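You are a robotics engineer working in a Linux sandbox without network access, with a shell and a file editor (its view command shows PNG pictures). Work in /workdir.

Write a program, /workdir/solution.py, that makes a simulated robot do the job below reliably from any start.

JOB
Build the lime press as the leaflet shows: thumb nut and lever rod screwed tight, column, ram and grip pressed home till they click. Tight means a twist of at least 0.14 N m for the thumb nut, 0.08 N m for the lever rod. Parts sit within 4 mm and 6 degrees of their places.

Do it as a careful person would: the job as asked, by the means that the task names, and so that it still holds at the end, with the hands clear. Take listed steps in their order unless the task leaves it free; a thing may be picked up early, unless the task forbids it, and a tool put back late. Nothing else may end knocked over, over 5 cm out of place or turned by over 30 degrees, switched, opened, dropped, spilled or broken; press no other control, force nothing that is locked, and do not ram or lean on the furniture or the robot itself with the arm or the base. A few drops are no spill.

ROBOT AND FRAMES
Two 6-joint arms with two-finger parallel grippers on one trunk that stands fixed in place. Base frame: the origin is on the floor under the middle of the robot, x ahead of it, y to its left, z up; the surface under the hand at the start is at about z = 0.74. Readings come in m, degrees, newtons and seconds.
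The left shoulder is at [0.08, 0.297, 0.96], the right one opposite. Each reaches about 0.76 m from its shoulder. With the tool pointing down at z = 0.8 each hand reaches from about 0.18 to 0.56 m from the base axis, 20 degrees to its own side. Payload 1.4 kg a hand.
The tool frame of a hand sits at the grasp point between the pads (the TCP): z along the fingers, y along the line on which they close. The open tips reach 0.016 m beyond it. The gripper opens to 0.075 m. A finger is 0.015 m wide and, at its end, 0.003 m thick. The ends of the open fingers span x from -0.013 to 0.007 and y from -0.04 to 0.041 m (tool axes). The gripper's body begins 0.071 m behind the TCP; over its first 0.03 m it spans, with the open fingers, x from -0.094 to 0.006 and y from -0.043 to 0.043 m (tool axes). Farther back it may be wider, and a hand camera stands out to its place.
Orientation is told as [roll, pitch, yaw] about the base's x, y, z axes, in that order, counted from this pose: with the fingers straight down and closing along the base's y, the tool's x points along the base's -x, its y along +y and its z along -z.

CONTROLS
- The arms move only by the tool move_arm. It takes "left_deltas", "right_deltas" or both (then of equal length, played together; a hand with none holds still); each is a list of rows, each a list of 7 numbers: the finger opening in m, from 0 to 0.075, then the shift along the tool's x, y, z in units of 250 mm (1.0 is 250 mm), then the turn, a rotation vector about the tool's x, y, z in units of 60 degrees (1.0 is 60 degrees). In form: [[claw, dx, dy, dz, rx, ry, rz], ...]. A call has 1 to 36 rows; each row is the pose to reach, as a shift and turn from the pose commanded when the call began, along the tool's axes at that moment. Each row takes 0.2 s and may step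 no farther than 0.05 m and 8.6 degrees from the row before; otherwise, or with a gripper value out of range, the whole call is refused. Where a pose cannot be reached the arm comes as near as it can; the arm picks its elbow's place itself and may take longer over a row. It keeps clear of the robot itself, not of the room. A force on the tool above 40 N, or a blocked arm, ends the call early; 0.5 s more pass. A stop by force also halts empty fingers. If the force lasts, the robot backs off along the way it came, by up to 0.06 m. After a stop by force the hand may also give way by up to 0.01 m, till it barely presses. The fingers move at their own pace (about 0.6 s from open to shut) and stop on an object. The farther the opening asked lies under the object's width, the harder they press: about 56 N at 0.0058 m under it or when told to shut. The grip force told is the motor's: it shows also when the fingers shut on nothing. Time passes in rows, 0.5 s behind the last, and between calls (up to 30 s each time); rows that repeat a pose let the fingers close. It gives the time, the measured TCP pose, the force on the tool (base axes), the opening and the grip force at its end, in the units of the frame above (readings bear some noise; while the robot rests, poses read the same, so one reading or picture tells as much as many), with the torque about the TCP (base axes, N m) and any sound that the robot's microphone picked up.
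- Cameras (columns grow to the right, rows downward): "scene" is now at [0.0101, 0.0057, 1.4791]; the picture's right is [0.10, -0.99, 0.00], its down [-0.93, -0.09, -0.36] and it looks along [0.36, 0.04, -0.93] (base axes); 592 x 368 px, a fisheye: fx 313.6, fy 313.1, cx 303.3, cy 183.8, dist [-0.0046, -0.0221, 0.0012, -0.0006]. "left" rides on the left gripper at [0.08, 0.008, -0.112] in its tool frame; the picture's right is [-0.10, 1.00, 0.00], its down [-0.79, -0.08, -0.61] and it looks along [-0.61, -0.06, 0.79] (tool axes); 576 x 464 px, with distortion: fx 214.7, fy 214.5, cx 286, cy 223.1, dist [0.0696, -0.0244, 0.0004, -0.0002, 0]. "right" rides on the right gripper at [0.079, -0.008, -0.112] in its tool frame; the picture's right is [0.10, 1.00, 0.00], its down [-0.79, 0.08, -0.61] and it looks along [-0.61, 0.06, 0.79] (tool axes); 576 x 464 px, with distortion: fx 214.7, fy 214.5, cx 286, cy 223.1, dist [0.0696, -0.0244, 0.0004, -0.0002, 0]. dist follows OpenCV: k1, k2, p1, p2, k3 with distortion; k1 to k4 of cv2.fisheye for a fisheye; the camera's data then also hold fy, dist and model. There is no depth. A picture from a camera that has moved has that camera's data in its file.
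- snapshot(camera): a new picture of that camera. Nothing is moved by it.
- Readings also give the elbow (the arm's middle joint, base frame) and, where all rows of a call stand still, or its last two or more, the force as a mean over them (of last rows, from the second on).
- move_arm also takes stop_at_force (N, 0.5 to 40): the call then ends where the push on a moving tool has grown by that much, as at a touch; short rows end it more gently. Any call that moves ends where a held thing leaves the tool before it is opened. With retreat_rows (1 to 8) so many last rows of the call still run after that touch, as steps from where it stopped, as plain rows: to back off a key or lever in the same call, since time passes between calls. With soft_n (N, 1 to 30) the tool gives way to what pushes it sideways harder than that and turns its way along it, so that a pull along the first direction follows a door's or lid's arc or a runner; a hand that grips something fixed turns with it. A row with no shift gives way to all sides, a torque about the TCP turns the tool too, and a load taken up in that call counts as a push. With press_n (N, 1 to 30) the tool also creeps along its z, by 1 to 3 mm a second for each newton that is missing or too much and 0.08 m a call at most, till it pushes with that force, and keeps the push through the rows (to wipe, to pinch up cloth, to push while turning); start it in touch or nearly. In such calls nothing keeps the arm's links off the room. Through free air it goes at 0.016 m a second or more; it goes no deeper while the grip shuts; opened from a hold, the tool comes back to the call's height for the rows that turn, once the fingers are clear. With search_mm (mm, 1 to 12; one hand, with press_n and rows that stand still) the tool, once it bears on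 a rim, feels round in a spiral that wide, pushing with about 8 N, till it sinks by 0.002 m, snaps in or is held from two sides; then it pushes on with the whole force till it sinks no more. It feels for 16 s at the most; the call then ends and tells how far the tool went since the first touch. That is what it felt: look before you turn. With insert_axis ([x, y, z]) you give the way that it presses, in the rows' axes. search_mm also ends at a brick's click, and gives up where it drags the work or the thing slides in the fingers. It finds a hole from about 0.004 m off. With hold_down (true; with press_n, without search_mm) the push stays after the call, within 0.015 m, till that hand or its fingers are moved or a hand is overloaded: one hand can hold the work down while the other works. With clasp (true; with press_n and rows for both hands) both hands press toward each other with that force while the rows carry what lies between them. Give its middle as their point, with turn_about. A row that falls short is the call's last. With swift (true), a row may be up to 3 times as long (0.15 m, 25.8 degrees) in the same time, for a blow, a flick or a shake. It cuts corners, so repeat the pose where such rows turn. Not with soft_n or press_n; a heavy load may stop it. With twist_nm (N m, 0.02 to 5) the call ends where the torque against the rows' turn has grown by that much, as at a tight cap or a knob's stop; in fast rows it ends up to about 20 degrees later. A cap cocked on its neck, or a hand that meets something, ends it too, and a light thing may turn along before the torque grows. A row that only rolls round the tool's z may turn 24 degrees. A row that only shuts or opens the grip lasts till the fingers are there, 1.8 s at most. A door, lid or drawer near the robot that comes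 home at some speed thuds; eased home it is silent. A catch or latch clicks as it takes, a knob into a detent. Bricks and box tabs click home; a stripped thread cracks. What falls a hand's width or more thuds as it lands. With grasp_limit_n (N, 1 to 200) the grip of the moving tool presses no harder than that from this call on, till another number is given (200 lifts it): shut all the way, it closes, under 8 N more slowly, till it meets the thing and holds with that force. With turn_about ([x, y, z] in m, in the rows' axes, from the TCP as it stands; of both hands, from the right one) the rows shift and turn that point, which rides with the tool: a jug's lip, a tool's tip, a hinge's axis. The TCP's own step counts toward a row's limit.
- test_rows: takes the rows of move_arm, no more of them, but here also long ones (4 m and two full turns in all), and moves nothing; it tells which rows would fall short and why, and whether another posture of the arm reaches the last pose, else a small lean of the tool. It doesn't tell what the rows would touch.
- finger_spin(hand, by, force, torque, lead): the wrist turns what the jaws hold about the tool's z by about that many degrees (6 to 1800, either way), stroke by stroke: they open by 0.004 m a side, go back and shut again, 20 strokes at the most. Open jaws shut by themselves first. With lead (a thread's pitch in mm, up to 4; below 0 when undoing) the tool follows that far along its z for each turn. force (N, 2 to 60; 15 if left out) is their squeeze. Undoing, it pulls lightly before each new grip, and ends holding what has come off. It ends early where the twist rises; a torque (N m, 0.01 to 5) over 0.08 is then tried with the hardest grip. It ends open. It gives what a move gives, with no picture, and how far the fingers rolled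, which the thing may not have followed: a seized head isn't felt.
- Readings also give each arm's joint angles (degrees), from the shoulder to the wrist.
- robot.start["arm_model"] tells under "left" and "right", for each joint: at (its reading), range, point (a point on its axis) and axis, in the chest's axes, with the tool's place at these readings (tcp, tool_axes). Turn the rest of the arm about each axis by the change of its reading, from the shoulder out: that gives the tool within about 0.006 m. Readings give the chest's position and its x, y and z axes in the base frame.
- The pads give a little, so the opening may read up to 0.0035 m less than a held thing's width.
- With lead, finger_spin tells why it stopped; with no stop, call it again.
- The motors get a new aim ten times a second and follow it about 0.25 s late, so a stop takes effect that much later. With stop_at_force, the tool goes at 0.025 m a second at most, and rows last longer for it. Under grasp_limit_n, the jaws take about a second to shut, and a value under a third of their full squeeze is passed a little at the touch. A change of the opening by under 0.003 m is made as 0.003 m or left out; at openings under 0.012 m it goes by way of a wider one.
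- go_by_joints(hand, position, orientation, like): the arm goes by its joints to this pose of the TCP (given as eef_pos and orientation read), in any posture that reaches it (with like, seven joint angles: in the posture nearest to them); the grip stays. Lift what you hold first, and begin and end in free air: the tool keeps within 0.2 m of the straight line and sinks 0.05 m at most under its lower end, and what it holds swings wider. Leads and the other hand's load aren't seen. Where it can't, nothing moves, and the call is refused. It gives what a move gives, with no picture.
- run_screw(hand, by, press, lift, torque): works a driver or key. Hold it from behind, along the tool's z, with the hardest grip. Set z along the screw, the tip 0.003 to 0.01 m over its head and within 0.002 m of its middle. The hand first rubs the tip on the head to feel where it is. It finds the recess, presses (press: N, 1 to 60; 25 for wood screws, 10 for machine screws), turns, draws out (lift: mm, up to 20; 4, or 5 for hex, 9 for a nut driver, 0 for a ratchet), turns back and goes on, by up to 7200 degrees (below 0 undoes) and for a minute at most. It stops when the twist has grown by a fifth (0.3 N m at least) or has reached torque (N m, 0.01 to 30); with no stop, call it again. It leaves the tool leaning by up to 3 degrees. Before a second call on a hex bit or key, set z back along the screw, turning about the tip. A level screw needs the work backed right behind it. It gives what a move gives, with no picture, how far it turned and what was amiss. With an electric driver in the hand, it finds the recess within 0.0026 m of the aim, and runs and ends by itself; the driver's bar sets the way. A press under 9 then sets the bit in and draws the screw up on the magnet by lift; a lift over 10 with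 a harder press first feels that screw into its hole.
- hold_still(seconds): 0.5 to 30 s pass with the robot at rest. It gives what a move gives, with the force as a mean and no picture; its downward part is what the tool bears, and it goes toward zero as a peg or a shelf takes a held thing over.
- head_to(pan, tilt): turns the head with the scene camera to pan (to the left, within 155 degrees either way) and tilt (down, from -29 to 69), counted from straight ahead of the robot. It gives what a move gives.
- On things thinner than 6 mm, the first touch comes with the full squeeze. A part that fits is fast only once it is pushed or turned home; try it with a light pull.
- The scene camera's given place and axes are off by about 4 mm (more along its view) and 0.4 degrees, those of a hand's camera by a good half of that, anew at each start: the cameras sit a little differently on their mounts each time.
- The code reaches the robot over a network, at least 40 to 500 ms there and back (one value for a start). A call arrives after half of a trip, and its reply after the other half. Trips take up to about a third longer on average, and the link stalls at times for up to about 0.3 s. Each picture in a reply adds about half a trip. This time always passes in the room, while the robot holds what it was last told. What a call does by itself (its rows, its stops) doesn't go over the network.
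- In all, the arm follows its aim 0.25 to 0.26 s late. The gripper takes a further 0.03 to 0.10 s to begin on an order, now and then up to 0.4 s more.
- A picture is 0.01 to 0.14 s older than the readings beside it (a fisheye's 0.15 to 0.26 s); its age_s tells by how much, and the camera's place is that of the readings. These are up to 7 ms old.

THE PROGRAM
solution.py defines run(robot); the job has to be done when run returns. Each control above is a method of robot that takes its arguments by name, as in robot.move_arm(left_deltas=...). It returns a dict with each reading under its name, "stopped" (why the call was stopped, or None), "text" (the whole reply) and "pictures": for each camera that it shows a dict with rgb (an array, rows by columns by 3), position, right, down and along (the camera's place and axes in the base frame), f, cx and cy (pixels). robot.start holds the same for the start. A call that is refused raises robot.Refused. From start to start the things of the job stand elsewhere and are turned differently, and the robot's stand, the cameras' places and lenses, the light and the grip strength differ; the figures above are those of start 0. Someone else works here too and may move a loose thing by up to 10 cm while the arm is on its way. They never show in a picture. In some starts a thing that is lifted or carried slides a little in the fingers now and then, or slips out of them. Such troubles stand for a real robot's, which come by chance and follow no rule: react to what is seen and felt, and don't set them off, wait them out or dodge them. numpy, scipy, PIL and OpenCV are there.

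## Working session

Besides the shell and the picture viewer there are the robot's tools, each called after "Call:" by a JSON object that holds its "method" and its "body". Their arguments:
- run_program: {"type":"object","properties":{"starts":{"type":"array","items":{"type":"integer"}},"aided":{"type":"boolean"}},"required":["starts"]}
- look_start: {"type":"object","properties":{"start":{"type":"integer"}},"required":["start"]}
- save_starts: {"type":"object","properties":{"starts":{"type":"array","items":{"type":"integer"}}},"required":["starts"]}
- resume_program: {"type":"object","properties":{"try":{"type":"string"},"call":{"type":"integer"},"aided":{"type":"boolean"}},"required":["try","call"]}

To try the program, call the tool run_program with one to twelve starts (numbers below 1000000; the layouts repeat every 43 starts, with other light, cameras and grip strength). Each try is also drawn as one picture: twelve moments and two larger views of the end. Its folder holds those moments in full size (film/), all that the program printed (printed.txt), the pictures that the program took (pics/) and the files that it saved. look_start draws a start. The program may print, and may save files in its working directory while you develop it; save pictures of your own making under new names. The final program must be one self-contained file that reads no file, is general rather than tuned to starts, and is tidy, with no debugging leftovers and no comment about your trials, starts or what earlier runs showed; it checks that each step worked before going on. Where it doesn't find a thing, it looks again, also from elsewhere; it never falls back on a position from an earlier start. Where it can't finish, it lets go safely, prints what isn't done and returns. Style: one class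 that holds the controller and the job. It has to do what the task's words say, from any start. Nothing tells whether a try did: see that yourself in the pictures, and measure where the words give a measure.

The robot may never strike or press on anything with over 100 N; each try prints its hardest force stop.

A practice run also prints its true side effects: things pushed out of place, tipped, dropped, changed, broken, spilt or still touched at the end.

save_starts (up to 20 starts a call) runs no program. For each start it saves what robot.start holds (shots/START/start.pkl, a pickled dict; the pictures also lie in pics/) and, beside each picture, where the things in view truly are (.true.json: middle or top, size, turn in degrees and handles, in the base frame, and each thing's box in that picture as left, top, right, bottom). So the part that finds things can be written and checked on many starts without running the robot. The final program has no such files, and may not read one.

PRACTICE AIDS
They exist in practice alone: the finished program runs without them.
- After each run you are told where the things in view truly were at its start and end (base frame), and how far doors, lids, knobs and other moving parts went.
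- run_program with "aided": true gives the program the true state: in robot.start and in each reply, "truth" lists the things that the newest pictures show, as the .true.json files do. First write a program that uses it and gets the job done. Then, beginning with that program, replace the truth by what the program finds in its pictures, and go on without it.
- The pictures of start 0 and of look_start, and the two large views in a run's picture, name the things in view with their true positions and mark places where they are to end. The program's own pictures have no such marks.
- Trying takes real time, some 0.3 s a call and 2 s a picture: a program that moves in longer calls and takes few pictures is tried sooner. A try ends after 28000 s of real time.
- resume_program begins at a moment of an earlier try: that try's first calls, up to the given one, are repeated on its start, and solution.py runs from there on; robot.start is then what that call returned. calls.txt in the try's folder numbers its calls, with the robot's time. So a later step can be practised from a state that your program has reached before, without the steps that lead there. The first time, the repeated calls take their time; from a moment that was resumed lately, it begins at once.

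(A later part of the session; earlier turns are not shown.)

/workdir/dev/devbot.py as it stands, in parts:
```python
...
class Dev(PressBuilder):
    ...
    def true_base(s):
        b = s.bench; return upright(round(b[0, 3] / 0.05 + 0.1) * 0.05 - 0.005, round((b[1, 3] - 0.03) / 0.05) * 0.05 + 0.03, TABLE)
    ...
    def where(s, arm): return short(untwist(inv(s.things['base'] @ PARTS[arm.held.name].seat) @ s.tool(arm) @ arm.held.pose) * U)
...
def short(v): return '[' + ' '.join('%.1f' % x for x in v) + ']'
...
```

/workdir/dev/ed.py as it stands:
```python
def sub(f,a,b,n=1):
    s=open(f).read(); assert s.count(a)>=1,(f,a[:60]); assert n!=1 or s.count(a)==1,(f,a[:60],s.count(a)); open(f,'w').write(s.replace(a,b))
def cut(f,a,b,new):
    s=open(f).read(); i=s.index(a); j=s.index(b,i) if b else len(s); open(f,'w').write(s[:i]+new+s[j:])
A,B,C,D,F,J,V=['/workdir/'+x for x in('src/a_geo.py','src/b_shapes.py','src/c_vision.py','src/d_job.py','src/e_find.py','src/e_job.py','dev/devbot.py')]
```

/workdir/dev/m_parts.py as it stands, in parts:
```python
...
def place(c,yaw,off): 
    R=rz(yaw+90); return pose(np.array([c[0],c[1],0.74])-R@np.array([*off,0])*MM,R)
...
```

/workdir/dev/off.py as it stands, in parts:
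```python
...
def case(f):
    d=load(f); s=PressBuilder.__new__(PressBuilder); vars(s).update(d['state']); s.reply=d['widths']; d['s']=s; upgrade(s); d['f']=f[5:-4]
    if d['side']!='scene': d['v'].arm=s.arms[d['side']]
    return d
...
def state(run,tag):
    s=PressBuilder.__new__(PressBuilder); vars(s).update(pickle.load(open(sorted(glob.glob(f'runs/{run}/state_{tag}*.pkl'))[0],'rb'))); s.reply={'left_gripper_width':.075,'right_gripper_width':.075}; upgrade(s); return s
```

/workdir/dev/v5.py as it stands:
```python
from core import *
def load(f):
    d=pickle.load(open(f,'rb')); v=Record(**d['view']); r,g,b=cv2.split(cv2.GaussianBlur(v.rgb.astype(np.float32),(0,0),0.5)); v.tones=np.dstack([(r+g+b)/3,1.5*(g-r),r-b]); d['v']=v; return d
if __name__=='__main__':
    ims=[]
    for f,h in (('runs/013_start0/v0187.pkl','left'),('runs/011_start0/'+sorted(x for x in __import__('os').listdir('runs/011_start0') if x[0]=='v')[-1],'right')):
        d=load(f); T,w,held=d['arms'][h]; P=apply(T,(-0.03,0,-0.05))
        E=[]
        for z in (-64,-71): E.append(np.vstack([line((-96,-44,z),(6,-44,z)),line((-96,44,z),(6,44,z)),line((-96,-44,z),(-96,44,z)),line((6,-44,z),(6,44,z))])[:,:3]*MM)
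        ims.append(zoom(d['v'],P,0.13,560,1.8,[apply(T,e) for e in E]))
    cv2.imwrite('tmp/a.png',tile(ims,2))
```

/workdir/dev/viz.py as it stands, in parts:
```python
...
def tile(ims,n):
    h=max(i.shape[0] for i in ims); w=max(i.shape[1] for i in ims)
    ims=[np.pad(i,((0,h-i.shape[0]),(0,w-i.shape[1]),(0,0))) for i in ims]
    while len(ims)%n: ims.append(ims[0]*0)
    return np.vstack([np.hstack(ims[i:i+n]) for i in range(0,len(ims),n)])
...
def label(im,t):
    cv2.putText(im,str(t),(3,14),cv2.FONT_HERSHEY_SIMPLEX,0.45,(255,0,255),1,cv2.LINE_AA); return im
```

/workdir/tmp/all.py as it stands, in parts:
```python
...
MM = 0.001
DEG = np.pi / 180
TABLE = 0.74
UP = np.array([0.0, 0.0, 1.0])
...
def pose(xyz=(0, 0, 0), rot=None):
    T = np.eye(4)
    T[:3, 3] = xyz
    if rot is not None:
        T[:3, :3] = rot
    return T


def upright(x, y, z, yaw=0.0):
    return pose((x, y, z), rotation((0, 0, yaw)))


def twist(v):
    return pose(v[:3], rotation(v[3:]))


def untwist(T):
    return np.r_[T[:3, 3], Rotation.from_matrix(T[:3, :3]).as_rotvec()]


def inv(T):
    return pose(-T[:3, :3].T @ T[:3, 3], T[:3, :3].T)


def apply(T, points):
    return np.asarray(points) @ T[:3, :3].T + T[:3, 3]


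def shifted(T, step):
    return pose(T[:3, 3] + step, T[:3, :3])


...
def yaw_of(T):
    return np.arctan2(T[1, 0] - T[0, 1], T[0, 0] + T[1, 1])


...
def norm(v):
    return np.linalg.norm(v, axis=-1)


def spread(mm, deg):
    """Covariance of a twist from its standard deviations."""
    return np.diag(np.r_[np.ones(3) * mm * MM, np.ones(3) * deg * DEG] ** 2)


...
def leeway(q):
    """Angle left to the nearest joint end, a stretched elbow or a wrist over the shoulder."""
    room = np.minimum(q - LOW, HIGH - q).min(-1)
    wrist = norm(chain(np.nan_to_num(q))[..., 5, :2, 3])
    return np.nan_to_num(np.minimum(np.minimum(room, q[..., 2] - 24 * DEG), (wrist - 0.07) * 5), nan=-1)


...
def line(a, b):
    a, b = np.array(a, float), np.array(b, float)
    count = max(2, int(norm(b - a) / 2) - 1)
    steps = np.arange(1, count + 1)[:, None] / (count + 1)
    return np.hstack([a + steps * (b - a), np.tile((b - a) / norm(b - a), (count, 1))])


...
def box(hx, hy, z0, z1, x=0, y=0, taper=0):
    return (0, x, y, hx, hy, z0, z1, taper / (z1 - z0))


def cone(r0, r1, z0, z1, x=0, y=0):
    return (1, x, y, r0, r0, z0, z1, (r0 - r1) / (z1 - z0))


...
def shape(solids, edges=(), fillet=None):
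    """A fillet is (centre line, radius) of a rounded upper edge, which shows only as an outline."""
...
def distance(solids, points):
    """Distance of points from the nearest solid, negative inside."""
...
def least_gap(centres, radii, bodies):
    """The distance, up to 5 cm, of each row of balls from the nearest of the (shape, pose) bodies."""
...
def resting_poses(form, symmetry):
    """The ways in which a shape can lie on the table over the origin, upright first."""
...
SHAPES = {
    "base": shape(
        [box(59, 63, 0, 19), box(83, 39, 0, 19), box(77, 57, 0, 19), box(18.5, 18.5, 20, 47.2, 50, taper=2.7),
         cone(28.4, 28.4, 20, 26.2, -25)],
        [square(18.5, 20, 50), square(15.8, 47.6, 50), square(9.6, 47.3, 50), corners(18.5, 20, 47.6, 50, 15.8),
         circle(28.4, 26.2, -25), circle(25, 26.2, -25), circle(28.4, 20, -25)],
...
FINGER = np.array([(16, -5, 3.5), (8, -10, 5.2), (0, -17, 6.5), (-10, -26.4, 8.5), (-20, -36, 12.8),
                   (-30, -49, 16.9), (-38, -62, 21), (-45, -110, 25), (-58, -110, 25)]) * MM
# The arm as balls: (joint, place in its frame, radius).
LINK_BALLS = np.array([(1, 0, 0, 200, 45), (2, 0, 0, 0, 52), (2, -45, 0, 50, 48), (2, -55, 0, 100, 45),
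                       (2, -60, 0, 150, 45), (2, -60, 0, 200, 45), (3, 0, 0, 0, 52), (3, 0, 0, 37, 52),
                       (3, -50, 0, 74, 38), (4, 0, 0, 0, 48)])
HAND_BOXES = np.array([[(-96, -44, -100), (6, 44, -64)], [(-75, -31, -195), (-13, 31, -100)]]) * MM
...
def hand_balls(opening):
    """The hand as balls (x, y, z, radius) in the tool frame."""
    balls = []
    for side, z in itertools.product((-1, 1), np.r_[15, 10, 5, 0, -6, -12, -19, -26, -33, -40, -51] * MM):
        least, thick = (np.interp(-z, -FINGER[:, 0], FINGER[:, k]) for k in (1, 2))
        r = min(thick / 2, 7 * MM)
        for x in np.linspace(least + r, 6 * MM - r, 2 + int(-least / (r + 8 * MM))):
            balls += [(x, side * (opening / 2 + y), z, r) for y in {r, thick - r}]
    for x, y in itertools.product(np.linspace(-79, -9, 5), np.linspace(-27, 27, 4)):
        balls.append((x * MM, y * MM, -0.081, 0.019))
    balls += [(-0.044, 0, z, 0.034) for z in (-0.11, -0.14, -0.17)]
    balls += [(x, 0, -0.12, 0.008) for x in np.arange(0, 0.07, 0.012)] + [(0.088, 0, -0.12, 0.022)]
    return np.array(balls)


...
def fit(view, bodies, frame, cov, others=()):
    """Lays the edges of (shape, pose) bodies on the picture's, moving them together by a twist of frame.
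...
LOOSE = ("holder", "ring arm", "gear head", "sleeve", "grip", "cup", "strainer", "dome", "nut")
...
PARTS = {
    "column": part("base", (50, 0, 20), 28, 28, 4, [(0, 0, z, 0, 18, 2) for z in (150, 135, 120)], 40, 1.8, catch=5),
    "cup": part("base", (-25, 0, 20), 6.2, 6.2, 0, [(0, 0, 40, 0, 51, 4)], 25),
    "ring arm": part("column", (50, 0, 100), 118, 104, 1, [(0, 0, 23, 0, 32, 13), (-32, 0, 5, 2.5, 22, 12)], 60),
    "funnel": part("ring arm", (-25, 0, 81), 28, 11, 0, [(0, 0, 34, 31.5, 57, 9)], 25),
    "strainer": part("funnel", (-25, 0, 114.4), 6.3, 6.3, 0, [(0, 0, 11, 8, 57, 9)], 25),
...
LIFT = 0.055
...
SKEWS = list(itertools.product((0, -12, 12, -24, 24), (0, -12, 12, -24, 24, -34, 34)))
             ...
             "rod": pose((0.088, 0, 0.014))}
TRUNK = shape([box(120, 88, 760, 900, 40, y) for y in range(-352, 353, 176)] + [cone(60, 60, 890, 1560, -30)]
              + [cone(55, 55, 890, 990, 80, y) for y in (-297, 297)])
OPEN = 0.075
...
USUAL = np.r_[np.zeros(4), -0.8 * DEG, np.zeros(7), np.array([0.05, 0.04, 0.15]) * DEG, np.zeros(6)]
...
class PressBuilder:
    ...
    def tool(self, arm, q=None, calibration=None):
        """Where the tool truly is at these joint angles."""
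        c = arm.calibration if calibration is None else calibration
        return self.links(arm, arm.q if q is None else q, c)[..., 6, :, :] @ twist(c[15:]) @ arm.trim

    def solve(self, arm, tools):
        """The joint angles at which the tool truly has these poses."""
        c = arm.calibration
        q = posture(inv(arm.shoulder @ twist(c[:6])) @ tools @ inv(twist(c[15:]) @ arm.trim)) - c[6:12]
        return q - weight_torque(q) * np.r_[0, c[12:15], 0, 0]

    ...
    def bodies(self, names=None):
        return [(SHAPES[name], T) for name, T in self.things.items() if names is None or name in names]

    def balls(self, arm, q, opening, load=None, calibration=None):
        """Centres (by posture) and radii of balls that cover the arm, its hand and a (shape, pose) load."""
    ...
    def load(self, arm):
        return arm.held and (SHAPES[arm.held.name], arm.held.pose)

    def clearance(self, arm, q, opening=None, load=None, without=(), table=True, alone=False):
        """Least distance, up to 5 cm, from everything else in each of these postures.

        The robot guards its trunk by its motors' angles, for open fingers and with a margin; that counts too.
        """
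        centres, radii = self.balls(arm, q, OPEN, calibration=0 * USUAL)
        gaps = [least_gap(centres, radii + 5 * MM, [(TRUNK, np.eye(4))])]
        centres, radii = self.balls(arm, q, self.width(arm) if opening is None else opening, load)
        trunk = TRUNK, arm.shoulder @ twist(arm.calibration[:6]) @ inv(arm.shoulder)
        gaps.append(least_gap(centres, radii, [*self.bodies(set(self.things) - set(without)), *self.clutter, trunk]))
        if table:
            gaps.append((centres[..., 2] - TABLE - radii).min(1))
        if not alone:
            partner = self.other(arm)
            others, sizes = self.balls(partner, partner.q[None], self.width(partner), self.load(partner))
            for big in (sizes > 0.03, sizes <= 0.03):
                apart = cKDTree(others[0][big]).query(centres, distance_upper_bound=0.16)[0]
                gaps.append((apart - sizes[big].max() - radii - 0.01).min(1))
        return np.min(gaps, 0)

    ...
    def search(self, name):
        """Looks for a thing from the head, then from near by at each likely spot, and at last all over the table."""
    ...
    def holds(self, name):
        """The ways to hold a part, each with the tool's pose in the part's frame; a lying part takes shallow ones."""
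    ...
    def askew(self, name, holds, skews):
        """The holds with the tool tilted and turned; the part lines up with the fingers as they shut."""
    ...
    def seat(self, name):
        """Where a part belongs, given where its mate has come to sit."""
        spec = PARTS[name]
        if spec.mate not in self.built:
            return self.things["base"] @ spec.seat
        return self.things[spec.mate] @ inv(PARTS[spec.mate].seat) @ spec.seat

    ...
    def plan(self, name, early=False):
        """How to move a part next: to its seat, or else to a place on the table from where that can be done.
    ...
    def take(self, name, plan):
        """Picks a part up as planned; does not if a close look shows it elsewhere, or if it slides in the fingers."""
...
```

View /workdir/tmp/a.png

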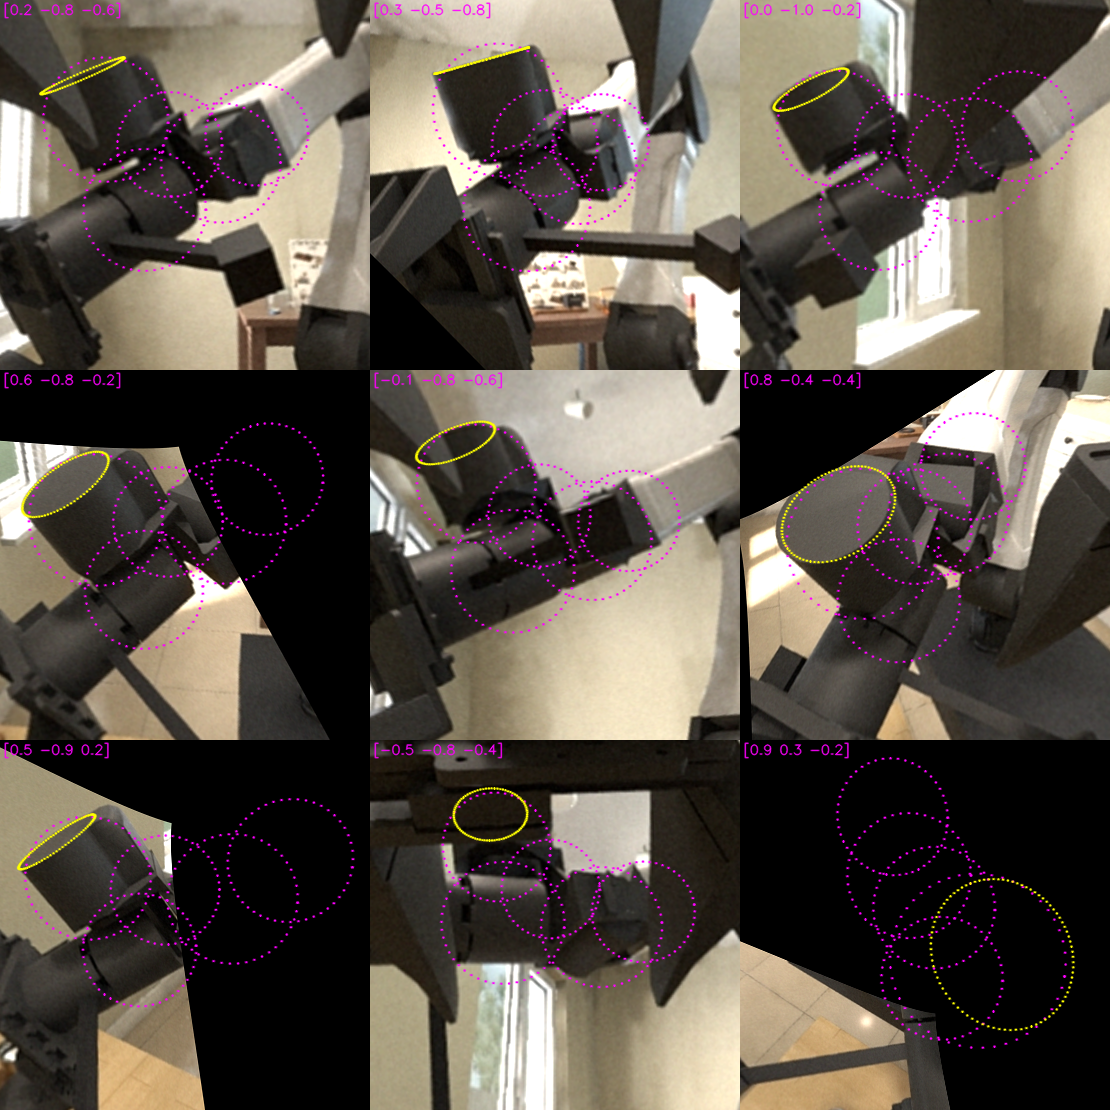

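```bash
cd /workdir && export OMP_NUM_THREADS=1 OPENBLAS_NUM_THREADS=1; cat > dev/t6.py <<'EOF'
from off import *
import re
o=pickle.load(open('runs/037_start38/tests.pkl','rb')); s=state('037_start38','end')
for a in s.arms.values(): a.calibration=np.zeros(21); a.trim=np.eye(4)
rows=[]
for side,T,q,w,text in o:
    m=re.search(r"row 5 \(row 5: the arm would meet the robot's body; short by ([\d.]+) m and ([\d.]+) deg",text)
    if m and 'short: row 5' in text: rows.append((side,T,float(m[1]),float(m[2])))
    elif 'every' in text: rows.append((side,T,0,0))
for side,T,q,w,g,text in pickle.load(open(glob.glob('runs/025*/tests.pkl')[0],'rb')):
    if 'every' in text: rows.append((side,T,0,0))
if __name__=='__main__':
    print(len(rows),np.percentile([r[3] for r in rows if r[2]],[10,50,90,99]),np.percentile([r[2] for r in rows if r[2]],[1,10,50,90,99]))
    print(sorted({r[2] for r in rows})[:60])
    B=shape([box(120,410,795,860,40)])
    by=collections.defaultdict(list)
    for side,T,d,deg in rows:
        a=s.arms[side]; q=s.solve(a,shifted(T,(d,0,0))); c,r=s.balls(a,q[None],OPEN); g=distance(B.solids,c[0])-r; k=g.argmin()
        if abs(T[1,3])>0.2: continue
        p=apply(inv(s.tool(a,q)),c[0,k])*1e3; kind='link%d'%(k-len(r)) if r[k]>0.035 else 'motor' if r[k]>0.03 else 'cam' if p[0]>20 else 'body' if r[k]>0.015 else 'finger far' if p[0]<-60 else 'finger tip' if p[2]>-25 else 'finger'
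        by[(kind,'top' if c[0,k,2]>0.86 else 'under' if c[0,k,2]<0.795 else 'front',d>0)].append(g[k]*1e3)
    for k in sorted(by): print(k,len(by[k]),np.percentile(by[k],[0,10,50,90,100]).round(0))
EOF
python3 dev/t6.py
```

```text
1489 [0. 0. 0. 1.] [0.   0.01 0.05 0.08 0.09]
[0, 0.004, 0.006, 0.007, 0.008, 0.009, 0.01, 0.011, 0.013, 0.014, 0.015, 0.016, 0.017, 0.018, 0.019, 0.02, 0.021, 0.022, 0.024, 0.025, 0.026, 0.027, 0.028, 0.029, 0.03, 0.031, 0.032, 0.033, 0.034, 0.035, 0.036, 0.037, 0.038, 0.039, 0.04, 0.041, 0.042, 0.043, 0.044, 0.045, 0.046, 0.047, 0.048, 0.049, 0.05, 0.051, 0.052, 0.053, 0.054, 0.055, 0.056, 0.057, 0.058, 0.059, 0.06, 0.061, 0.062, 0.063, 0.064, 0.065]
('body', 'top', True) 3 [2. 2. 2. 4. 4.]
('cam', 'front', False) 22 [-4. -2. 15. 33. 39.]
('cam', 'front', True) 29 [-11. -10.  -7.   3.   7.]
('cam', 'top', False) 64 [-8.  5. 31. 52. 73.]
('cam', 'top', True) 33 [-12. -11.  -1.   7.  10.]
('cam', 'under', True) 6 [-5. -4. -0.  2.  3.]
('finger', 'front', False) 72 [ 1.  6. 17. 40. 58.]
('finger', 'front', True) 134 [3. 5. 6. 8. 9.]
('finger', 'top', False) 28 [ 1.  5. 19. 41. 62.]
('finger', 'top', True) 12 [-2. -0.  2.  3.  5.]
('finger', 'under', False) 9 [ 6. 11. 15. 20. 23.]
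('finger', 'under', True) 26 [ 4.  5.  6.  9. 12.]
('finger far', 'front', False) 39 [-7. -1. 12. 24. 44.]
('finger far', 'front', True) 71 [-12.  -9.  -1.   4.   5.]
('finger far', 'top', False) 32 [-0.  4. 19. 38. 59.]
('finger far', 'top', True) 31 [-5. -4.  0.  3.  4.]
('finger far', 'under', False) 1 [12. 12. 12. 12. 12.]
('finger far', 'under', True) 11 [ 2.  3.  6. 12. 16.]
('finger tip', 'front', False) 13 [ 7.  9. 16. 28. 30.]
('finger tip', 'front', True) 18 [5. 5. 5. 6. 6.]
('finger tip', 'under', False) 46 [ 4. 10. 23. 45. 51.]
('finger tip', 'under', True) 41 [4. 4. 5. 6. 6.]
('link-1', 'front', True) 4 [-10.  -9.  -8.  -3.  -1.]
('link-1', 'top', False) 1 [37. 37. 37. 37. 37.]
('link-1', 'top', True) 16 [-19. -17.  -7.   6.   9.]
('link-3', 'top', True) 1 [-6. -6. -6. -6. -6.]
('link-4', 'top', False) 1 [57. 57. 57. 57. 57.]
('link-4', 'top', True) 2 [-3. -3.  0.  3.  4.]
```

```bash
cd /workdir && export OMP_NUM_THREADS=1 OPENBLAS_NUM_THREADS=1; cat > dev/t7.py <<'EOF'
from t6 import *
B=shape([box(120,400,795,860,40)])
xs=np.arange(-125,111,2.); ys=np.arange(-80,81,2.); zs=[16,8,0,-10,-20,-30,-38,-45,-52,-58,-66,-75,-90,-105,-120]
G=np.stack(np.meshgrid(xs,ys,zs,indexing='ij'),-1)*MM; D=np.full(G.shape[:3],1.)
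for side,T,d,deg in rows:
    P=G*(1,1 if side=='left' else -1,1) if 0 else G
    if d>0.085: continue
    D=np.minimum(D,distance(B.solids,apply(shifted(T,(d if d else 0.004,0,0)),P)))
H=hand_balls(0.075); M=(norm(G[...,None,:]-H[:,:3])-H[:,3]).min(-1)<0
ims=[]
for k,z in enumerate(zs):
    im=np.zeros((len(ys),len(xs),3),np.uint8); im[...,1]=(D[...,k]>0.004).T*150; im[...,2]=M[...,k].T*220; im[:,(xs+5)%20==0,0]=150; im[ys%20==0,:,0]=150
    ims.append(label(cv2.resize(im,None,fx=3,fy=3,interpolation=cv2.INTER_NEAREST),z))
cv2.imwrite('tmp/a.png',tile(ims,3))
import pickle
print({tuple(pickle.load(open(f,'rb'))['chest position']) for f in glob.glob('shots/*/start.pkl')})
EOF
python3 dev/t7.py
```

```text
{(0.0, 0.0, 0.9601), (0.0002, -0.0, 0.9601), (-0.0002, -0.0, 0.96), (-0.0002, -0.0, 0.9601), (0.0, -0.0002, 0.96), (0.0001, 0.0001, 0.9599), (-0.0, 0.0002, 0.9599), (0.0001, 0.0001, 0.96), (-0.0, -0.0001, 0.96), (0.0001, -0.0001, 0.9598), (-0.0, 0.0002, 0.9601), (0.0, -0.0001, 0.9601), (0.0, 0.0, 0.9599), (-0.0001, 0.0002, 0.9603), (-0.0, 0.0, 0.96)}
```

View /workdir/tmp/a.png

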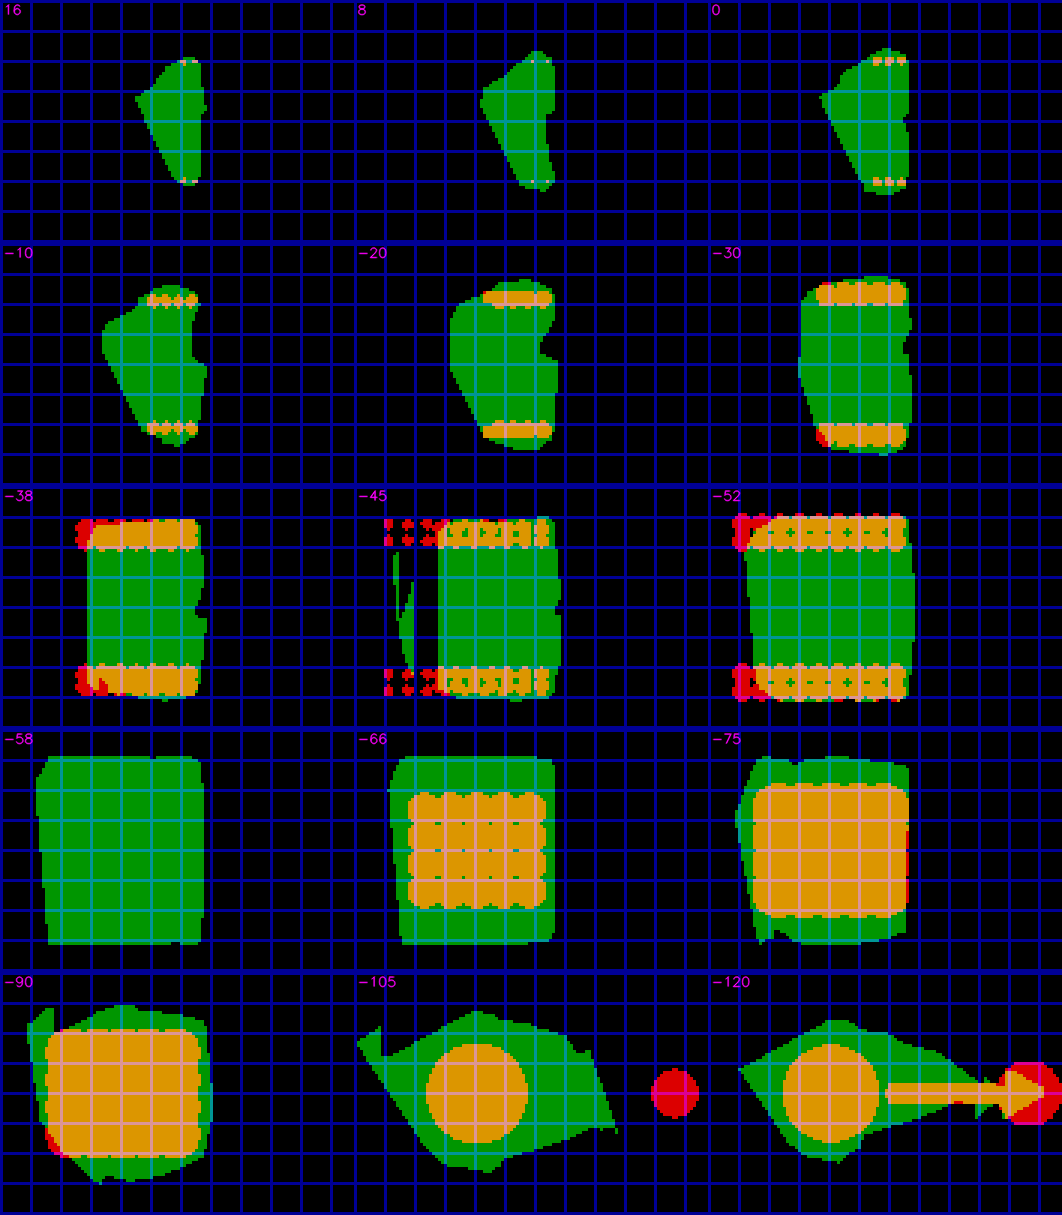

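```bash
cd /workdir/dev && cat > e48.py <<'EOF'
from ed import *
sub(B,'''                   (-30, -49, 16.9), (-38, -62, 21), (-45, -110, 25), (-58, -110, 25)]) * MM''','''                   (-30, -49, 16.9), (-38, -60, 21), (-45, -78, 24), (-52, -106, 25), (-59, -106, 25)]) * MM''')
sub(B,'''(3, 0, 0, 0, 52), (3, 0, 0, 37, 52),
                       (3, -50, 0, 74, 38), (4, 0, 0, 0, 48)])''','''(3, 0, 0, 0, 48), (3, -25, 0, 35, 46),
                       (3, -69, 0, 71, 44), (4, 0, 0, 0, 44)])''')
sub(B,"-33, -40, -51] * MM","-33, -40, -47, -57] * MM")
sub(D,'''TRUNK = shape([box(120, 88, 760, 900, 40, y) for y in range(-352, 353, 176)] + [cone(60, 60, 890, 1560, -30)]
              + [cone(55, 55, 890, 990, 80, y) for y in (-297, 297)])''','''TRUNK = shape([box(120, 88, 795, 860, 40, y) for y in range(-352, 353, 176)] + [cone(60, 60, 860, 1560, -30)]
              + [cone(55, 55, 860, 990, 80, y) for y in (-297, 297)])''')
EOF
python3 e48.py; cd ..; export OMP_NUM_THREADS=1 OPENBLAS_NUM_THREADS=1; cat > dev/t8.py <<'EOF'
from t6 import *
by=collections.defaultdict(list)
for side,T,d,deg in rows:
    a=s.arms[side]; q=s.solve(a,shifted(T,(d,0,0))); c,r=s.balls(a,q[None],OPEN); g=distance(TRUNK.solids,c[0])-r; k=g.argmin()
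    p=apply(inv(s.tool(a,q)),c[0,k])*1e3; kind='link%d'%(k-len(r)) if r[k]>0.035 else 'motor' if r[k]>0.03 else 'cam' if p[0]>20 else 'body' if r[k]>0.015 else 'finger far' if p[0]<-60 else 'finger'
    w='cone' if distance(TRUNK.solids[5:],c[0,k])-r[k]<=g[k]+1e-9 else 'end' if abs(c[0,k,1])>0.4 else 'beam'
    if d>0: by[(kind,w)].append(g[k]*1e3)
for k in sorted(by): print(k,len(by[k]),np.percentile(by[k],[0,10,50,90,100]).round(0))
BEAM=shape([box(120,440,795,860,40)],[line((160,-220,860),(160,220,860))])
out=[]
for run in sorted(glob.glob('runs/03[245]_*')):
    f=[f for f in sorted(glob.glob(run+'/v*.pkl'))[:3] if pickle.load(open(f,'rb'))['side']=='scene'][0]; d=case(f); st=state(run[5:],'survey')
    seen=fit(d['v'],[(BEAM,np.eye(4))],np.eye(4),spread(np.array([7,.01,.01]),np.array([.01,.01,.5])))
    W=st.bench@inv(true_base(st)); out.append((apply(W,(0.16,0,0.86))[0]*1e3-160,seen.step[0]*1e3,yaw_of(W)/DEG,seen.step[5]/DEG,seen.share,*(a.calibration[0]*1e3 for a in st.arms.values())))
out=np.array(out); print(out[:8].round(1)); print(out.mean(0),out.std(0),(out[:,1]-out[:,0]).mean(),(out[:,1]-out[:,0]).std(),(out[:,5:]-out[:,:1]).mean(),(out[:,5:]-out[:,:1]).std(),out[:,4].min())
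EOF
python3 dev/t8.py
```

```text
('body', 'beam') 3 [2. 2. 2. 4. 4.]
('body', 'end') 6 [-5. -5. -1.  3.  5.]
('cam', 'beam') 98 [-12. -10.  -4.   5.   8.]
('cam', 'cone') 26 [-37. -27. -13.   1.   7.]
('cam', 'end') 6 [-10.  -8.  -3.   4.   7.]
('finger', 'beam') 404 [-2.  4.  6.  7.  9.]
('finger', 'end') 48 [-5. -2.  4.  6. 12.]
('finger far', 'beam') 166 [-8. -3.  3.  6. 11.]
('finger far', 'end') 22 [-2.  1.  3.  5.  6.]
('link-1', 'beam') 34 [-15. -13.  -5.   3.   5.]
('link-1', 'end') 9 [-19. -15.  -3.   4.   6.]
('link-2', 'cone') 1 [-11. -11. -11. -11. -11.]
('link-4', 'beam') 3 [1. 1. 3. 7. 8.]
('motor', 'end') 1 [-10. -10. -10. -10. -10.]
[[  1.1   4.    0.1  -0.5   0.8  -6.7 -13.8]
 [ -1.9   7.3  -0.7  -0.2   0.8   5.5   0.8]
 [  2.4   3.4   0.2  -0.2   0.8  -1.6   5.8]
 [  0.9   3.5   0.1   0.3   0.8  13.8   5.9]
 [  6.8   7.    0.3   0.5   0.8  13.   -8.8]
 [  5.4   3.5   0.3   0.    0.9  -8.8   4.5]
 [ -3.9  -0.3   0.2  -0.4   0.8  16.3 -16.7]
 [  3.    9.8  -0.1  -0.5   0.6   7.3   5.4]]
[ 1.95  4.6   0.09 -0.11  0.78  3.13  2.95] [ 4.34  3.49  0.3   0.35  0.12 11.26 11.54] 2.6444568728534636 3.0756087741109566 1.0883958107645613 9.770469178747039 0.4066477989807794
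```

```bash
cd /workdir/dev && cat > e49.py <<'EOF'
from ed import *
sub(D,'''        trunk = TRUNK, arm.shoulder @ twist(arm.calibration[:6]) @ inv(arm.shoulder)
''','''        trunk = TRUNK, pose((7 * MM, 0, 2 * MM))
''')
EOF
python3 e49.py; cd ..; export OMP_NUM_THREADS=1 OPENBLAS_NUM_THREADS=1; cat > dev/mc4.py <<'EOF'
"""planner with one part near the trunk"""
from off import *
RUNS=[r for r in sorted({f.split('/')[1] for f in glob.glob('runs/03[0-5]_*/state_survey*')}) if state(r,'survey').bench[0,3]<0.42]
def near_world(seed):
    rnd=np.random.default_rng(seed); s=state(RUNS[rnd.integers(len(RUNS))],'survey'); s.clutter=s.clutter[:1]; n=LOOSE[1:][seed%8]; s.things.pop(n,0)
    if any(k not in s.things for k in LOOSE if k!=n): return None,None
    for _ in range(200):
        T=upright(rnd.uniform(.18,.24),s.bench[1,3]+rnd.uniform(-.36,.4),0,rnd.uniform(0,6.28))@resting_poses(SHAPES[n],PARTS[n].symmetry)[n=='grip']
        if 0.162<apply(T,SHAPES[n].skin)[:,0].min()<0.18 and min(distance(f.solids,apply(inv(P)@T,SHAPES[n].skin)).min() for f,P in s.bodies())>0.03: s.things[n]=T; return s,n
    return None,None
def advance(s,name):
    for n in PARTS:
        if n==name: break
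        s.things[n]=s.seat(n); s.built[n]=PARTS[n].seat; s.racked.pop(n,0)
def tell(s,n,b):
    T=s.things[n]
    if b is None or not np.isfinite(b.score): return 'None' if b is None else '-inf'
    return '%.1f %s %s skew %.0f stop %d'%(b.score,b.arm.side[0],b.take.kind,norm(untwist(inv(b.take.tool)@b.take.square)[3:])/DEG,b.stop is not None)
if __name__=='__main__':
    for seed in (range(int(sys.argv[1]),int(sys.argv[2])) if len(sys.argv)==3 else map(int,sys.argv[1:])):
        s,n=near_world(seed)
        if s:
            c=apply(s.things[n],SHAPES[n].middle)*1e3; e=s.plan(n,True); e=tell(s,n,e); advance(s,n); b=s.plan(n)
            print(seed,n,'(%d,%d) base y %d'%(c[0],c[1],s.bench[1,3]*1e3),'| early',e,'| turn',tell(s,n,b),flush=True)
EOF
(timeout 560 python3 dev/mc4.py 0 32 > tmp/m1.txt 2>&1 &) ; timeout 560 python3 dev/mc4.py 32 64 > tmp/m2.txt 2>&1; sleep 5; sort -k2,2 tmp/m1.txt tmp/m2.txt
```

```text
12 cup (195,-120) base y -76 | early None | turn 4.8 r (0, 0, 0) skew 0 stop 0
20 cup (204,-174) base y 130 | early None | turn 3.7 l (0, 0, 0) skew 0 stop 0
36 cup (203,445) base y 126 | early None | turn 4.8 l (0, -12, 0) skew 0 stop 0
4 cup (200,-213) base y -24 | early None | turn 4.8 r (0, -12, 0) skew 0 stop 0
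44 cup (189,274) base y -16 | early None | turn -2.4 l (0, -12, 0) skew 27 stop 0
52 cup (204,166) base y -64 | early None | turn 4.8 l (0, 0, 0) skew 0 stop 0
60 cup (192,282) base y 132 | early None | turn 3.4 l (0, -30, 0) skew 0 stop 0
14 dome (201,153) base y -20 | early None | turn 3.0 r (0, 0, 0) skew 0 stop 0
38 dome (188,-364) base y -60 | early None | turn 2.7 r (0, -22, 0) skew 0 stop 0
46 dome (199,-88) base y 80 | early None | turn 3.7 l (0, 0, 0) skew 0 stop 0
54 dome (185,-31) base y -17 | early None | turn 3.1 r (0, -12, 0) skew 0 stop 0
6 dome (200,0) base y 80 | early None | turn 3.9 l (0, 0, 0) skew 0 stop 0
62 dome (198,-189) base y 80 | early None | turn 3.2 r (0, -22, 0) skew 0 stop 0
1 gear head (225,77) base y 28 | early 2.7 l (1, -12, 180) skew 0 stop 1 | turn 2.7 l (1, -12, 180) skew 0 stop 1
17 gear head (219,28) base y -24 | early None | turn 3.7 l (0, -12, 0) skew 0 stop 1
33 gear head (200,-315) base y 32 | early None | turn -0.8 r (0, -22, 0) skew 34 stop 1
41 gear head (199,-186) base y -16 | early None | turn 3.6 r (0, -12, 0) skew 0 stop 1
49 gear head (215,70) base y 132 | early None | turn 2.3 r (1, 0, 180) skew 0 stop 1
57 gear head (223,-11) base y 127 | early 2.5 l (1, 0, 180) skew 0 stop 1 | turn 2.5 l (1, 0, 180) skew 0 stop 1
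9 gear head (215,-25) base y 131 | early None | turn 2.2 l (0, -22, 0) skew 0 stop 1
11 grip (187,401) base y 40 | early None | turn -9.0 l (1, 255, 0) skew 36 stop 1
19 grip (186,-253) base y -21 | early None | turn -inf
3 grip (194,325) base y 76 | early None | turn 0.9 l (1, 240, 0) skew 12 stop 1
35 grip (207,428) base y 78 | early None | turn 3.9 l (1, 65, 0) skew 0 stop 0
43 grip (195,39) base y 80 | early None | turn 1.7 l (0, 255, 0) skew 12 stop 1
51 grip (192,78) base y 126 | early None | turn 3.5 r (0, 78, 0) skew 0 stop 0
59 grip (191,-110) base y 127 | early None | turn 4.1 r (0, 65, 0) skew 0 stop 0
15 nut (192,-248) base y 80 | early None | turn 3.0 r (0, -22, 0) skew 0 stop 1
39 nut (187,318) base y 29 | early None | turn 2.5 l (0, -30, 0) skew 0 stop 1
47 nut (191,181) base y 78 | early 2.9 l (0, -12, 0) skew 0 stop 1 | turn 2.9 l (0, -12, 0) skew 0 stop 1
55 nut (183,-405) base y -64 | early None | turn 1.5 r (0, -12, 0) skew 12 stop 1
63 nut (192,-148) base y 80 | early None | turn 3.2 r (0, -12, 0) skew 0 stop 1
7 nut (180,206) base y -64 | early None | turn -8.3 l (0, -12, 0) skew 0 stop 1
0 ring arm (228,266) base y -67 | early None | turn 2.6 l (1, -22, 180) skew 0 stop 1
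16 ring arm (217,-403) base y -60 | early None | turn 2.7 r (0, 0, 90) skew 0 stop 1
32 ring arm (237,-204) base y 32 | early None | turn 3.6 l (0, 45, 270) skew 0 stop 0
40 ring arm (210,1) base y 130 | early None | turn -0.6 l (0, -12, 270) skew 34 stop 1
48 ring arm (215,70) base y 40 | early None | turn 2.7 r (0, -12, 90) skew 0 stop 1
56 ring arm (201,-229) base y -21 | early None | turn 1.7 r (0, -12, 270) skew 12 stop 1
8 ring arm (207,-281) base y -24 | early None | turn 2.5 r (0, -22, 270) skew 0 stop 1
10 sleeve (188,334) base y 127 | early None | turn -0.0 l (0, -22, 0) skew 24 stop 1
18 sleeve (187,-99) base y 130 | early 3.2 r (0, 0, 0) skew 0 stop 1 | turn 3.2 r (0, 0, 0) skew 0 stop 1
2 sleeve (197,191) base y -67 | early None | turn 1.9 l (0, -12, 0) skew 12 stop 1
34 sleeve (190,427) base y 127 | early None | turn 3.7 l (0, -12, 0) skew 0 stop 1
42 sleeve (185,459) base y 78 | early None | turn 3.1 l (0, -12, 0) skew 0 stop 1
50 sleeve (194,259) base y 127 | early 2.6 l (0, -12, 0) skew 0 stop 1 | turn 2.6 l (0, -12, 0) skew 0 stop 1
58 sleeve (188,120) base y 80 | early None | turn 0.9 l (0, 0, 0) skew 24 stop 1
13 strainer (199,-173) base y 130 | early None | turn 2.8 l (0, -12, 0) skew 0 stop 0
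37 strainer (199,-38) base y -20 | early None | turn 3.3 r (0, -12, 0) skew 0 stop 0
45 strainer (205,1) base y 80 | early None | turn 3.5 l (0, -12, 0) skew 0 stop 0
5 strainer (203,-2) base y -16 | early None | turn 3.2 r (0, -12, 0) skew 0 stop 0
53 strainer (203,366) base y -19 | early None | turn 2.9 l (0, -22, 0) skew 0 stop 0
61 strainer (197,513) base y 131 | early None | turn 4.9 l (0, 25, 0) skew 0 stop 0
```

```bash
cd /workdir; export OMP_NUM_THREADS=1 OPENBLAS_NUM_THREADS=1; cat > dev/mc5.py <<'EOF'
from mc4 import *
for seed in map(int,sys.argv[1:]):
    s,name=near_world(seed); advance(s,name); holds=s.holds(name); G=s.askew(name,holds,SKEWS); place=s.things[name]; print(seed,name,short(apply(place,SHAPES[name].middle)*1e3),short(place[:3,2]),len(holds),len(G))
    rows=[]
    for arm in s.arms.values():
        tools=np.array([[shifted(place@h.tool,k*LIFT*UP) for k in(0,.3,.6,1)] for h in G]); q=s.solve(arm,tools); room=leeway(q)
        for i in np.flatnonzero(room[:,0]>-3*DEG):
            if np.isnan(q[i]).any(): continue
            gap=s.clearance(arm,q[i],G[i].opening,without=[name],table=False,alone=True)
            c,r=s.balls(arm,q[i],OPEN,calibration=0*USUAL); tg=least_gap(c,r+5*MM,[(TRUNK,np.eye(4))]); g=distance(TRUNK.solids,c)-r; k=np.unravel_index(g.argmin(),g.shape)
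            p=apply(inv(s.tool(arm,q[i,k[0]],0*USUAL)),c[k])
            c,r=s.balls(arm,q[i,:1],OPEN); over=(c[...,2]-TABLE-np.where(r>7.5*MM,8*MM,MM)-r).min()
            rows.append((min(room[i].min()/DEG-3,gap.min()*1e3-3,over*2e3)-G[i].cost,arm.side,G[i].kind,'%.1f'%G[i].cost,'room',short(room[i]/DEG),'gap',short(gap*1e3),'guard %.0f'%(tg.min()*1e3),(p*1e3).round(),'over %.1f'%(over*1e3),np.round(q[i,0]/DEG)))
    for r in sorted(rows,key=lambda r:-r[0])[:5]: print('   %.1f'%r[0],*r[1:])
EOF
timeout 560 python3 dev/mc5.py 7 44 11 19
```

```text
7 nut [180.2 206.8 748.7] [0.0 0.0 1.0] 384 12600
   -4.4 left (0, -12, 0) 0.0 room [29.2 29.9 30.9 32.7] gap [7.1 4.6 1.2 -1.4] guard -1 [  4. -39.  15.] over 2.4 [-29.  19. 146.  25.   6. -27.]
   -4.9 left (0, -12, 0) 0.6 room [28.8 29.5 30.5 32.3] gap [7.4 4.8 1.5 -1.3] guard -1 [ 4. 39. 15.] over 2.4 [-28.  19. 146.  24.   6. -29.]
   -6.0 left (0, -22, 0) 0.0 room [37.8 38.1 38.7 39.9] gap [13.5 7.7 2.2 -3.0] guard -3 [  4. -39.  15.] over 2.5 [-27.  29. 137.  33.   9. -23.]
   -6.3 left (0, -22, 0) 0.6 room [37.2 37.5 38.1 39.3] gap [13.9 8.1 2.5 -2.7] guard -3 [ 4. 39. 15.] over 2.5 [-25.  28. 138.  33.  10. -25.]
   -6.4 left (0, -12, 0) 1.7 room [28.5 29.3 30.3 32.1] gap [6.8 4.2 1.1 -1.7] guard -2 [ 4. 39. 15.] over 2.4 [-28.  19. 146.  24.   6. -30.]
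44 cup [189.7 274.8 767.0] [0.0 0.0 1.0] 384 12600
   -0.9 right (0, 0, 0) 2.2 room [28.3 27.1 25.6 22.7] gap [4.3 4.6 4.9 5.1] guard 4 [  88.    0. -120.] over 10.7 [ 71.  66.  52.  40. -11.  69.]
   -1.6 right (0, -12, 0) 1.8 room [18.5 17.3 15.6 12.2] gap [3.2 6.3 4.2 4.3] guard 4 [  4. -39.  15.] over 10.4 [ 68.  72.  43.  47. -21.  71.]
   -1.6 left (0, -12, 0) 2.5 room [32.0 32.8 33.9 35.3] gap [3.8 4.0 4.2 4.3] guard 4 [ 4. 39. 15.] over 10.5 [-26.  20. 143.  37. -14. -31.]
   -1.7 left (0, -12, 0) 1.9 room [32.0 32.8 33.9 35.3] gap [3.2 4.5 4.7 3.5] guard 3 [  4. -39.  15.] over 10.5 [-27.  20. 143.  37. -14. -30.]
   -1.7 right (0, -12, 0) 1.9 room [12.6 11.1 8.8 3.9] gap [3.2 4.3 4.4 4.6] guard 4 [ 4. 39. 15.] over 10.4 [ 68.  75.  37.  51. -22.  68.]
11 grip [187.8 401.0 751.6] [-0.7 -0.7 0.0] 1344 7140
   -2.6 left (1, 255, 0) 2.5 room [40.9 41.4 40.2 34.9] gap [15.4 10.8 6.0 3.1] guard 3 [ 4. 39. 15.] over -0.0 [ 29.  28. 134.  40.   3.  22.]
   -2.7 left (1, 240, 0) 2.0 room [36.8 33.7 30.5 26.1] gap [18.3 9.3 2.3 2.5] guard 2 [ 4. 39. 15.] over 2.8 [ 21.  41. 123.  51.  -8.   9.]
   -3.0 left (1, 255, 0) 2.0 room [37.9 38.4 39.2 38.0] gap [12.9 8.0 2.8 1.9] guard 2 [ 4. 39. 15.] over 3.2 [ 22.  26. 137.  36.  -6.  12.]
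   -3.3 left (1, 240, 0) 1.8 room [36.2 33.2 30.0 25.5] gap [18.7 9.6 1.5 1.6] guard 1 [ 4. 39. 15.] over 5.3 [ 23.  41. 123.  52.  -6.  12.]
   -3.3 left (1, 240, 0) 2.5 room [34.1 31.1 28.0 23.7] gap [14.3 14.0 5.0 3.2] guard 3 [ 4. 39. 15.] over -0.4 [ 26.  42. 121.  54.  -1.  19.]
19 grip [186.7 -254.0 751.6] [0.4 -0.9 0.0] 1344 7140
   -17.8 right (1, 78, 0) 1.8 room [28.0 28.6 29.6 31.3] gap [-7.3 -8.4 -11.3 -13.0] guard -13 [  4. -39.  15.] over -4.2 [ 13.  20. 147.  29.   5.  46.]
   -17.8 right (1, 78, 0) 2.0 room [21.0 21.9 23.2 25.3] gap [-12.8 -12.6 -12.5 -12.9] guard -13 [  4. -39.  15.] over 3.4 [  6.  13. 154.  21.  -2.  37.]
   -18.8 right (0, 78, 0) 1.7 room [27.6 28.2 29.1 30.8] gap [-8.3 -9.5 -11.4 -14.1] guard -14 [  4. -39.  15.] over -7.5 [ 13.  20. 147.  28.   5.  46.]
   -18.8 right (0, 78, 0) 1.9 room [20.6 21.5 22.7 24.7] gap [-13.9 -13.7 -13.6 -13.5] guard -14 [ -1. -55. -47.] over 0.1 [  6.  14. 154.  20.  -2.  37.]
   -18.8 right (1, 78, 0) 2.0 room [25.9 26.6 27.7 29.5] gap [-9.3 -9.9 -11.5 -13.8] guard -14 [  4. -39.  15.] over -2.1 [ 11.  18. 149.  27.   3.  44.]
```

```bash
cd /workdir; export OMP_NUM_THREADS=1 OPENBLAS_NUM_THREADS=1; cat > dev/mc6.py <<'EOF'
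from mc4 import *
n=sys.argv[1]; lo,hi=float(sys.argv[2]),float(sys.argv[3])
for seed in range(int(sys.argv[4]),int(sys.argv[5])):
    rnd=np.random.default_rng(seed); s=state(RUNS[rnd.integers(len(RUNS))],'survey'); s.clutter=s.clutter[:1]; s.things.pop(n,0)
    if any(k not in s.things for k in LOOSE if k!=n): continue
    for _ in range(200):
        yaw=rnd.uniform(0,360); T=upright(rnd.uniform(lo,hi),s.bench[1,3]+rnd.uniform(-.36,.4),0,yaw*DEG)@resting_poses(SHAPES[n],PARTS[n].symmetry)[n=='grip']
        if min(distance(f.solids,apply(inv(P)@T,SHAPES[n].skin)).min() for f,P in s.bodies())>0.03: s.things[n]=T; break
    c=apply(T,SHAPES[n].middle)*1e3; advance(s,n); t=time.time(); b=s.plan(n)
    print(seed,n,'(%d,%d,%d) base y %d'%(c[0],c[1],yaw,s.bench[1,3]*1e3),tell(s,n,b),'%.0fs'%(time.time()-t),flush=True)
EOF
(timeout 560 python3 dev/mc6.py grip .194 .22 0 30 > tmp/m1.txt 2>&1 &) ; timeout 280 python3 dev/mc6.py nut .18 .2 0 25 > tmp/m2.txt 2>&1;  timeout 280 python3 dev/mc6.py sleeve .182 .2 0 25 >> tmp/m2.txt 2>&1; sleep 5; cat tmp/m1.txt tmp/m2.txt | awk '{c[$2]++} $7<1.5 || $7=="-inf"{print} END{for(k in c)print k,c[k]}'
```

```text
0 grip (195,-415,97) base y -67 -inf 19s
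2 grip (215,-357,107) base y -67 1.1 r (0, 240, 0) skew 12 stop 1 8s
3 grip (214,158,85) base y 76 0.9 l (0, 55, 0) skew 24 stop 0 8s
5 grip (207,-159,290) base y -16 -0.4 r (0, 78, 0) skew 34 stop 0 7s
12 grip (204,-92,92) base y -76 -8.1 r (1, 65, 0) skew 36 stop 0 23s
14 grip (208,198,230) base y -20 0.2 l (0, 255, 0) skew 24 stop 1 9s
15 grip (202,-245,293) base y 80 1.2 r (1, 55, 0) skew 12 stop 0 7s
0 nut (180,-415,97) base y -67 1.4 r (0, -12, 0) skew 12 stop 1 10s
1 nut (182,389,342) base y 28 1.4 l (0, -12, 0) skew 12 stop 1 10s
19 nut (185,-335,333) base y -21 -12.2 r (0, -30, 0) skew 24 stop 1 12s
6 sleeve (188,4,123) base y 80 -0.2 r (0, 0, 0) skew 34 stop 1 3s
7 sleeve (195,-252,322) base y -64 0.1 r (0, -22, 0) skew 24 stop 1 2s
8 sleeve (189,-51,313) base y -24 0.3 l (0, -12, 0) skew 24 stop 1 3s
12 sleeve (186,72,125) base y -76 0.3 l (0, -12, 0) skew 24 stop 1 3s
14 sleeve (191,198,230) base y -20 -0.2 l (0, 0, 0) skew 34 stop 1 2s
15 sleeve (188,-245,293) base y 80 1.0 r (0, -22, 0) skew 12 stop 1 2s
16 sleeve (183,-155,155) base y -60 0.8 r (0, 0, 0) skew 24 stop 1 2s
19 sleeve (186,-335,333) base y -21 -11.1 r (0, -30, 0) skew 24 stop 1 3s
22 sleeve (182,-16,218) base y -19 -0.6 l (0, -12, 0) skew 34 stop 1 3s
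23 sleeve (184,-141,230) base y 132 -0.3 r (0, 0, 0) skew 34 stop 1 3s
nut 25
sleeve 25
grip 18
```

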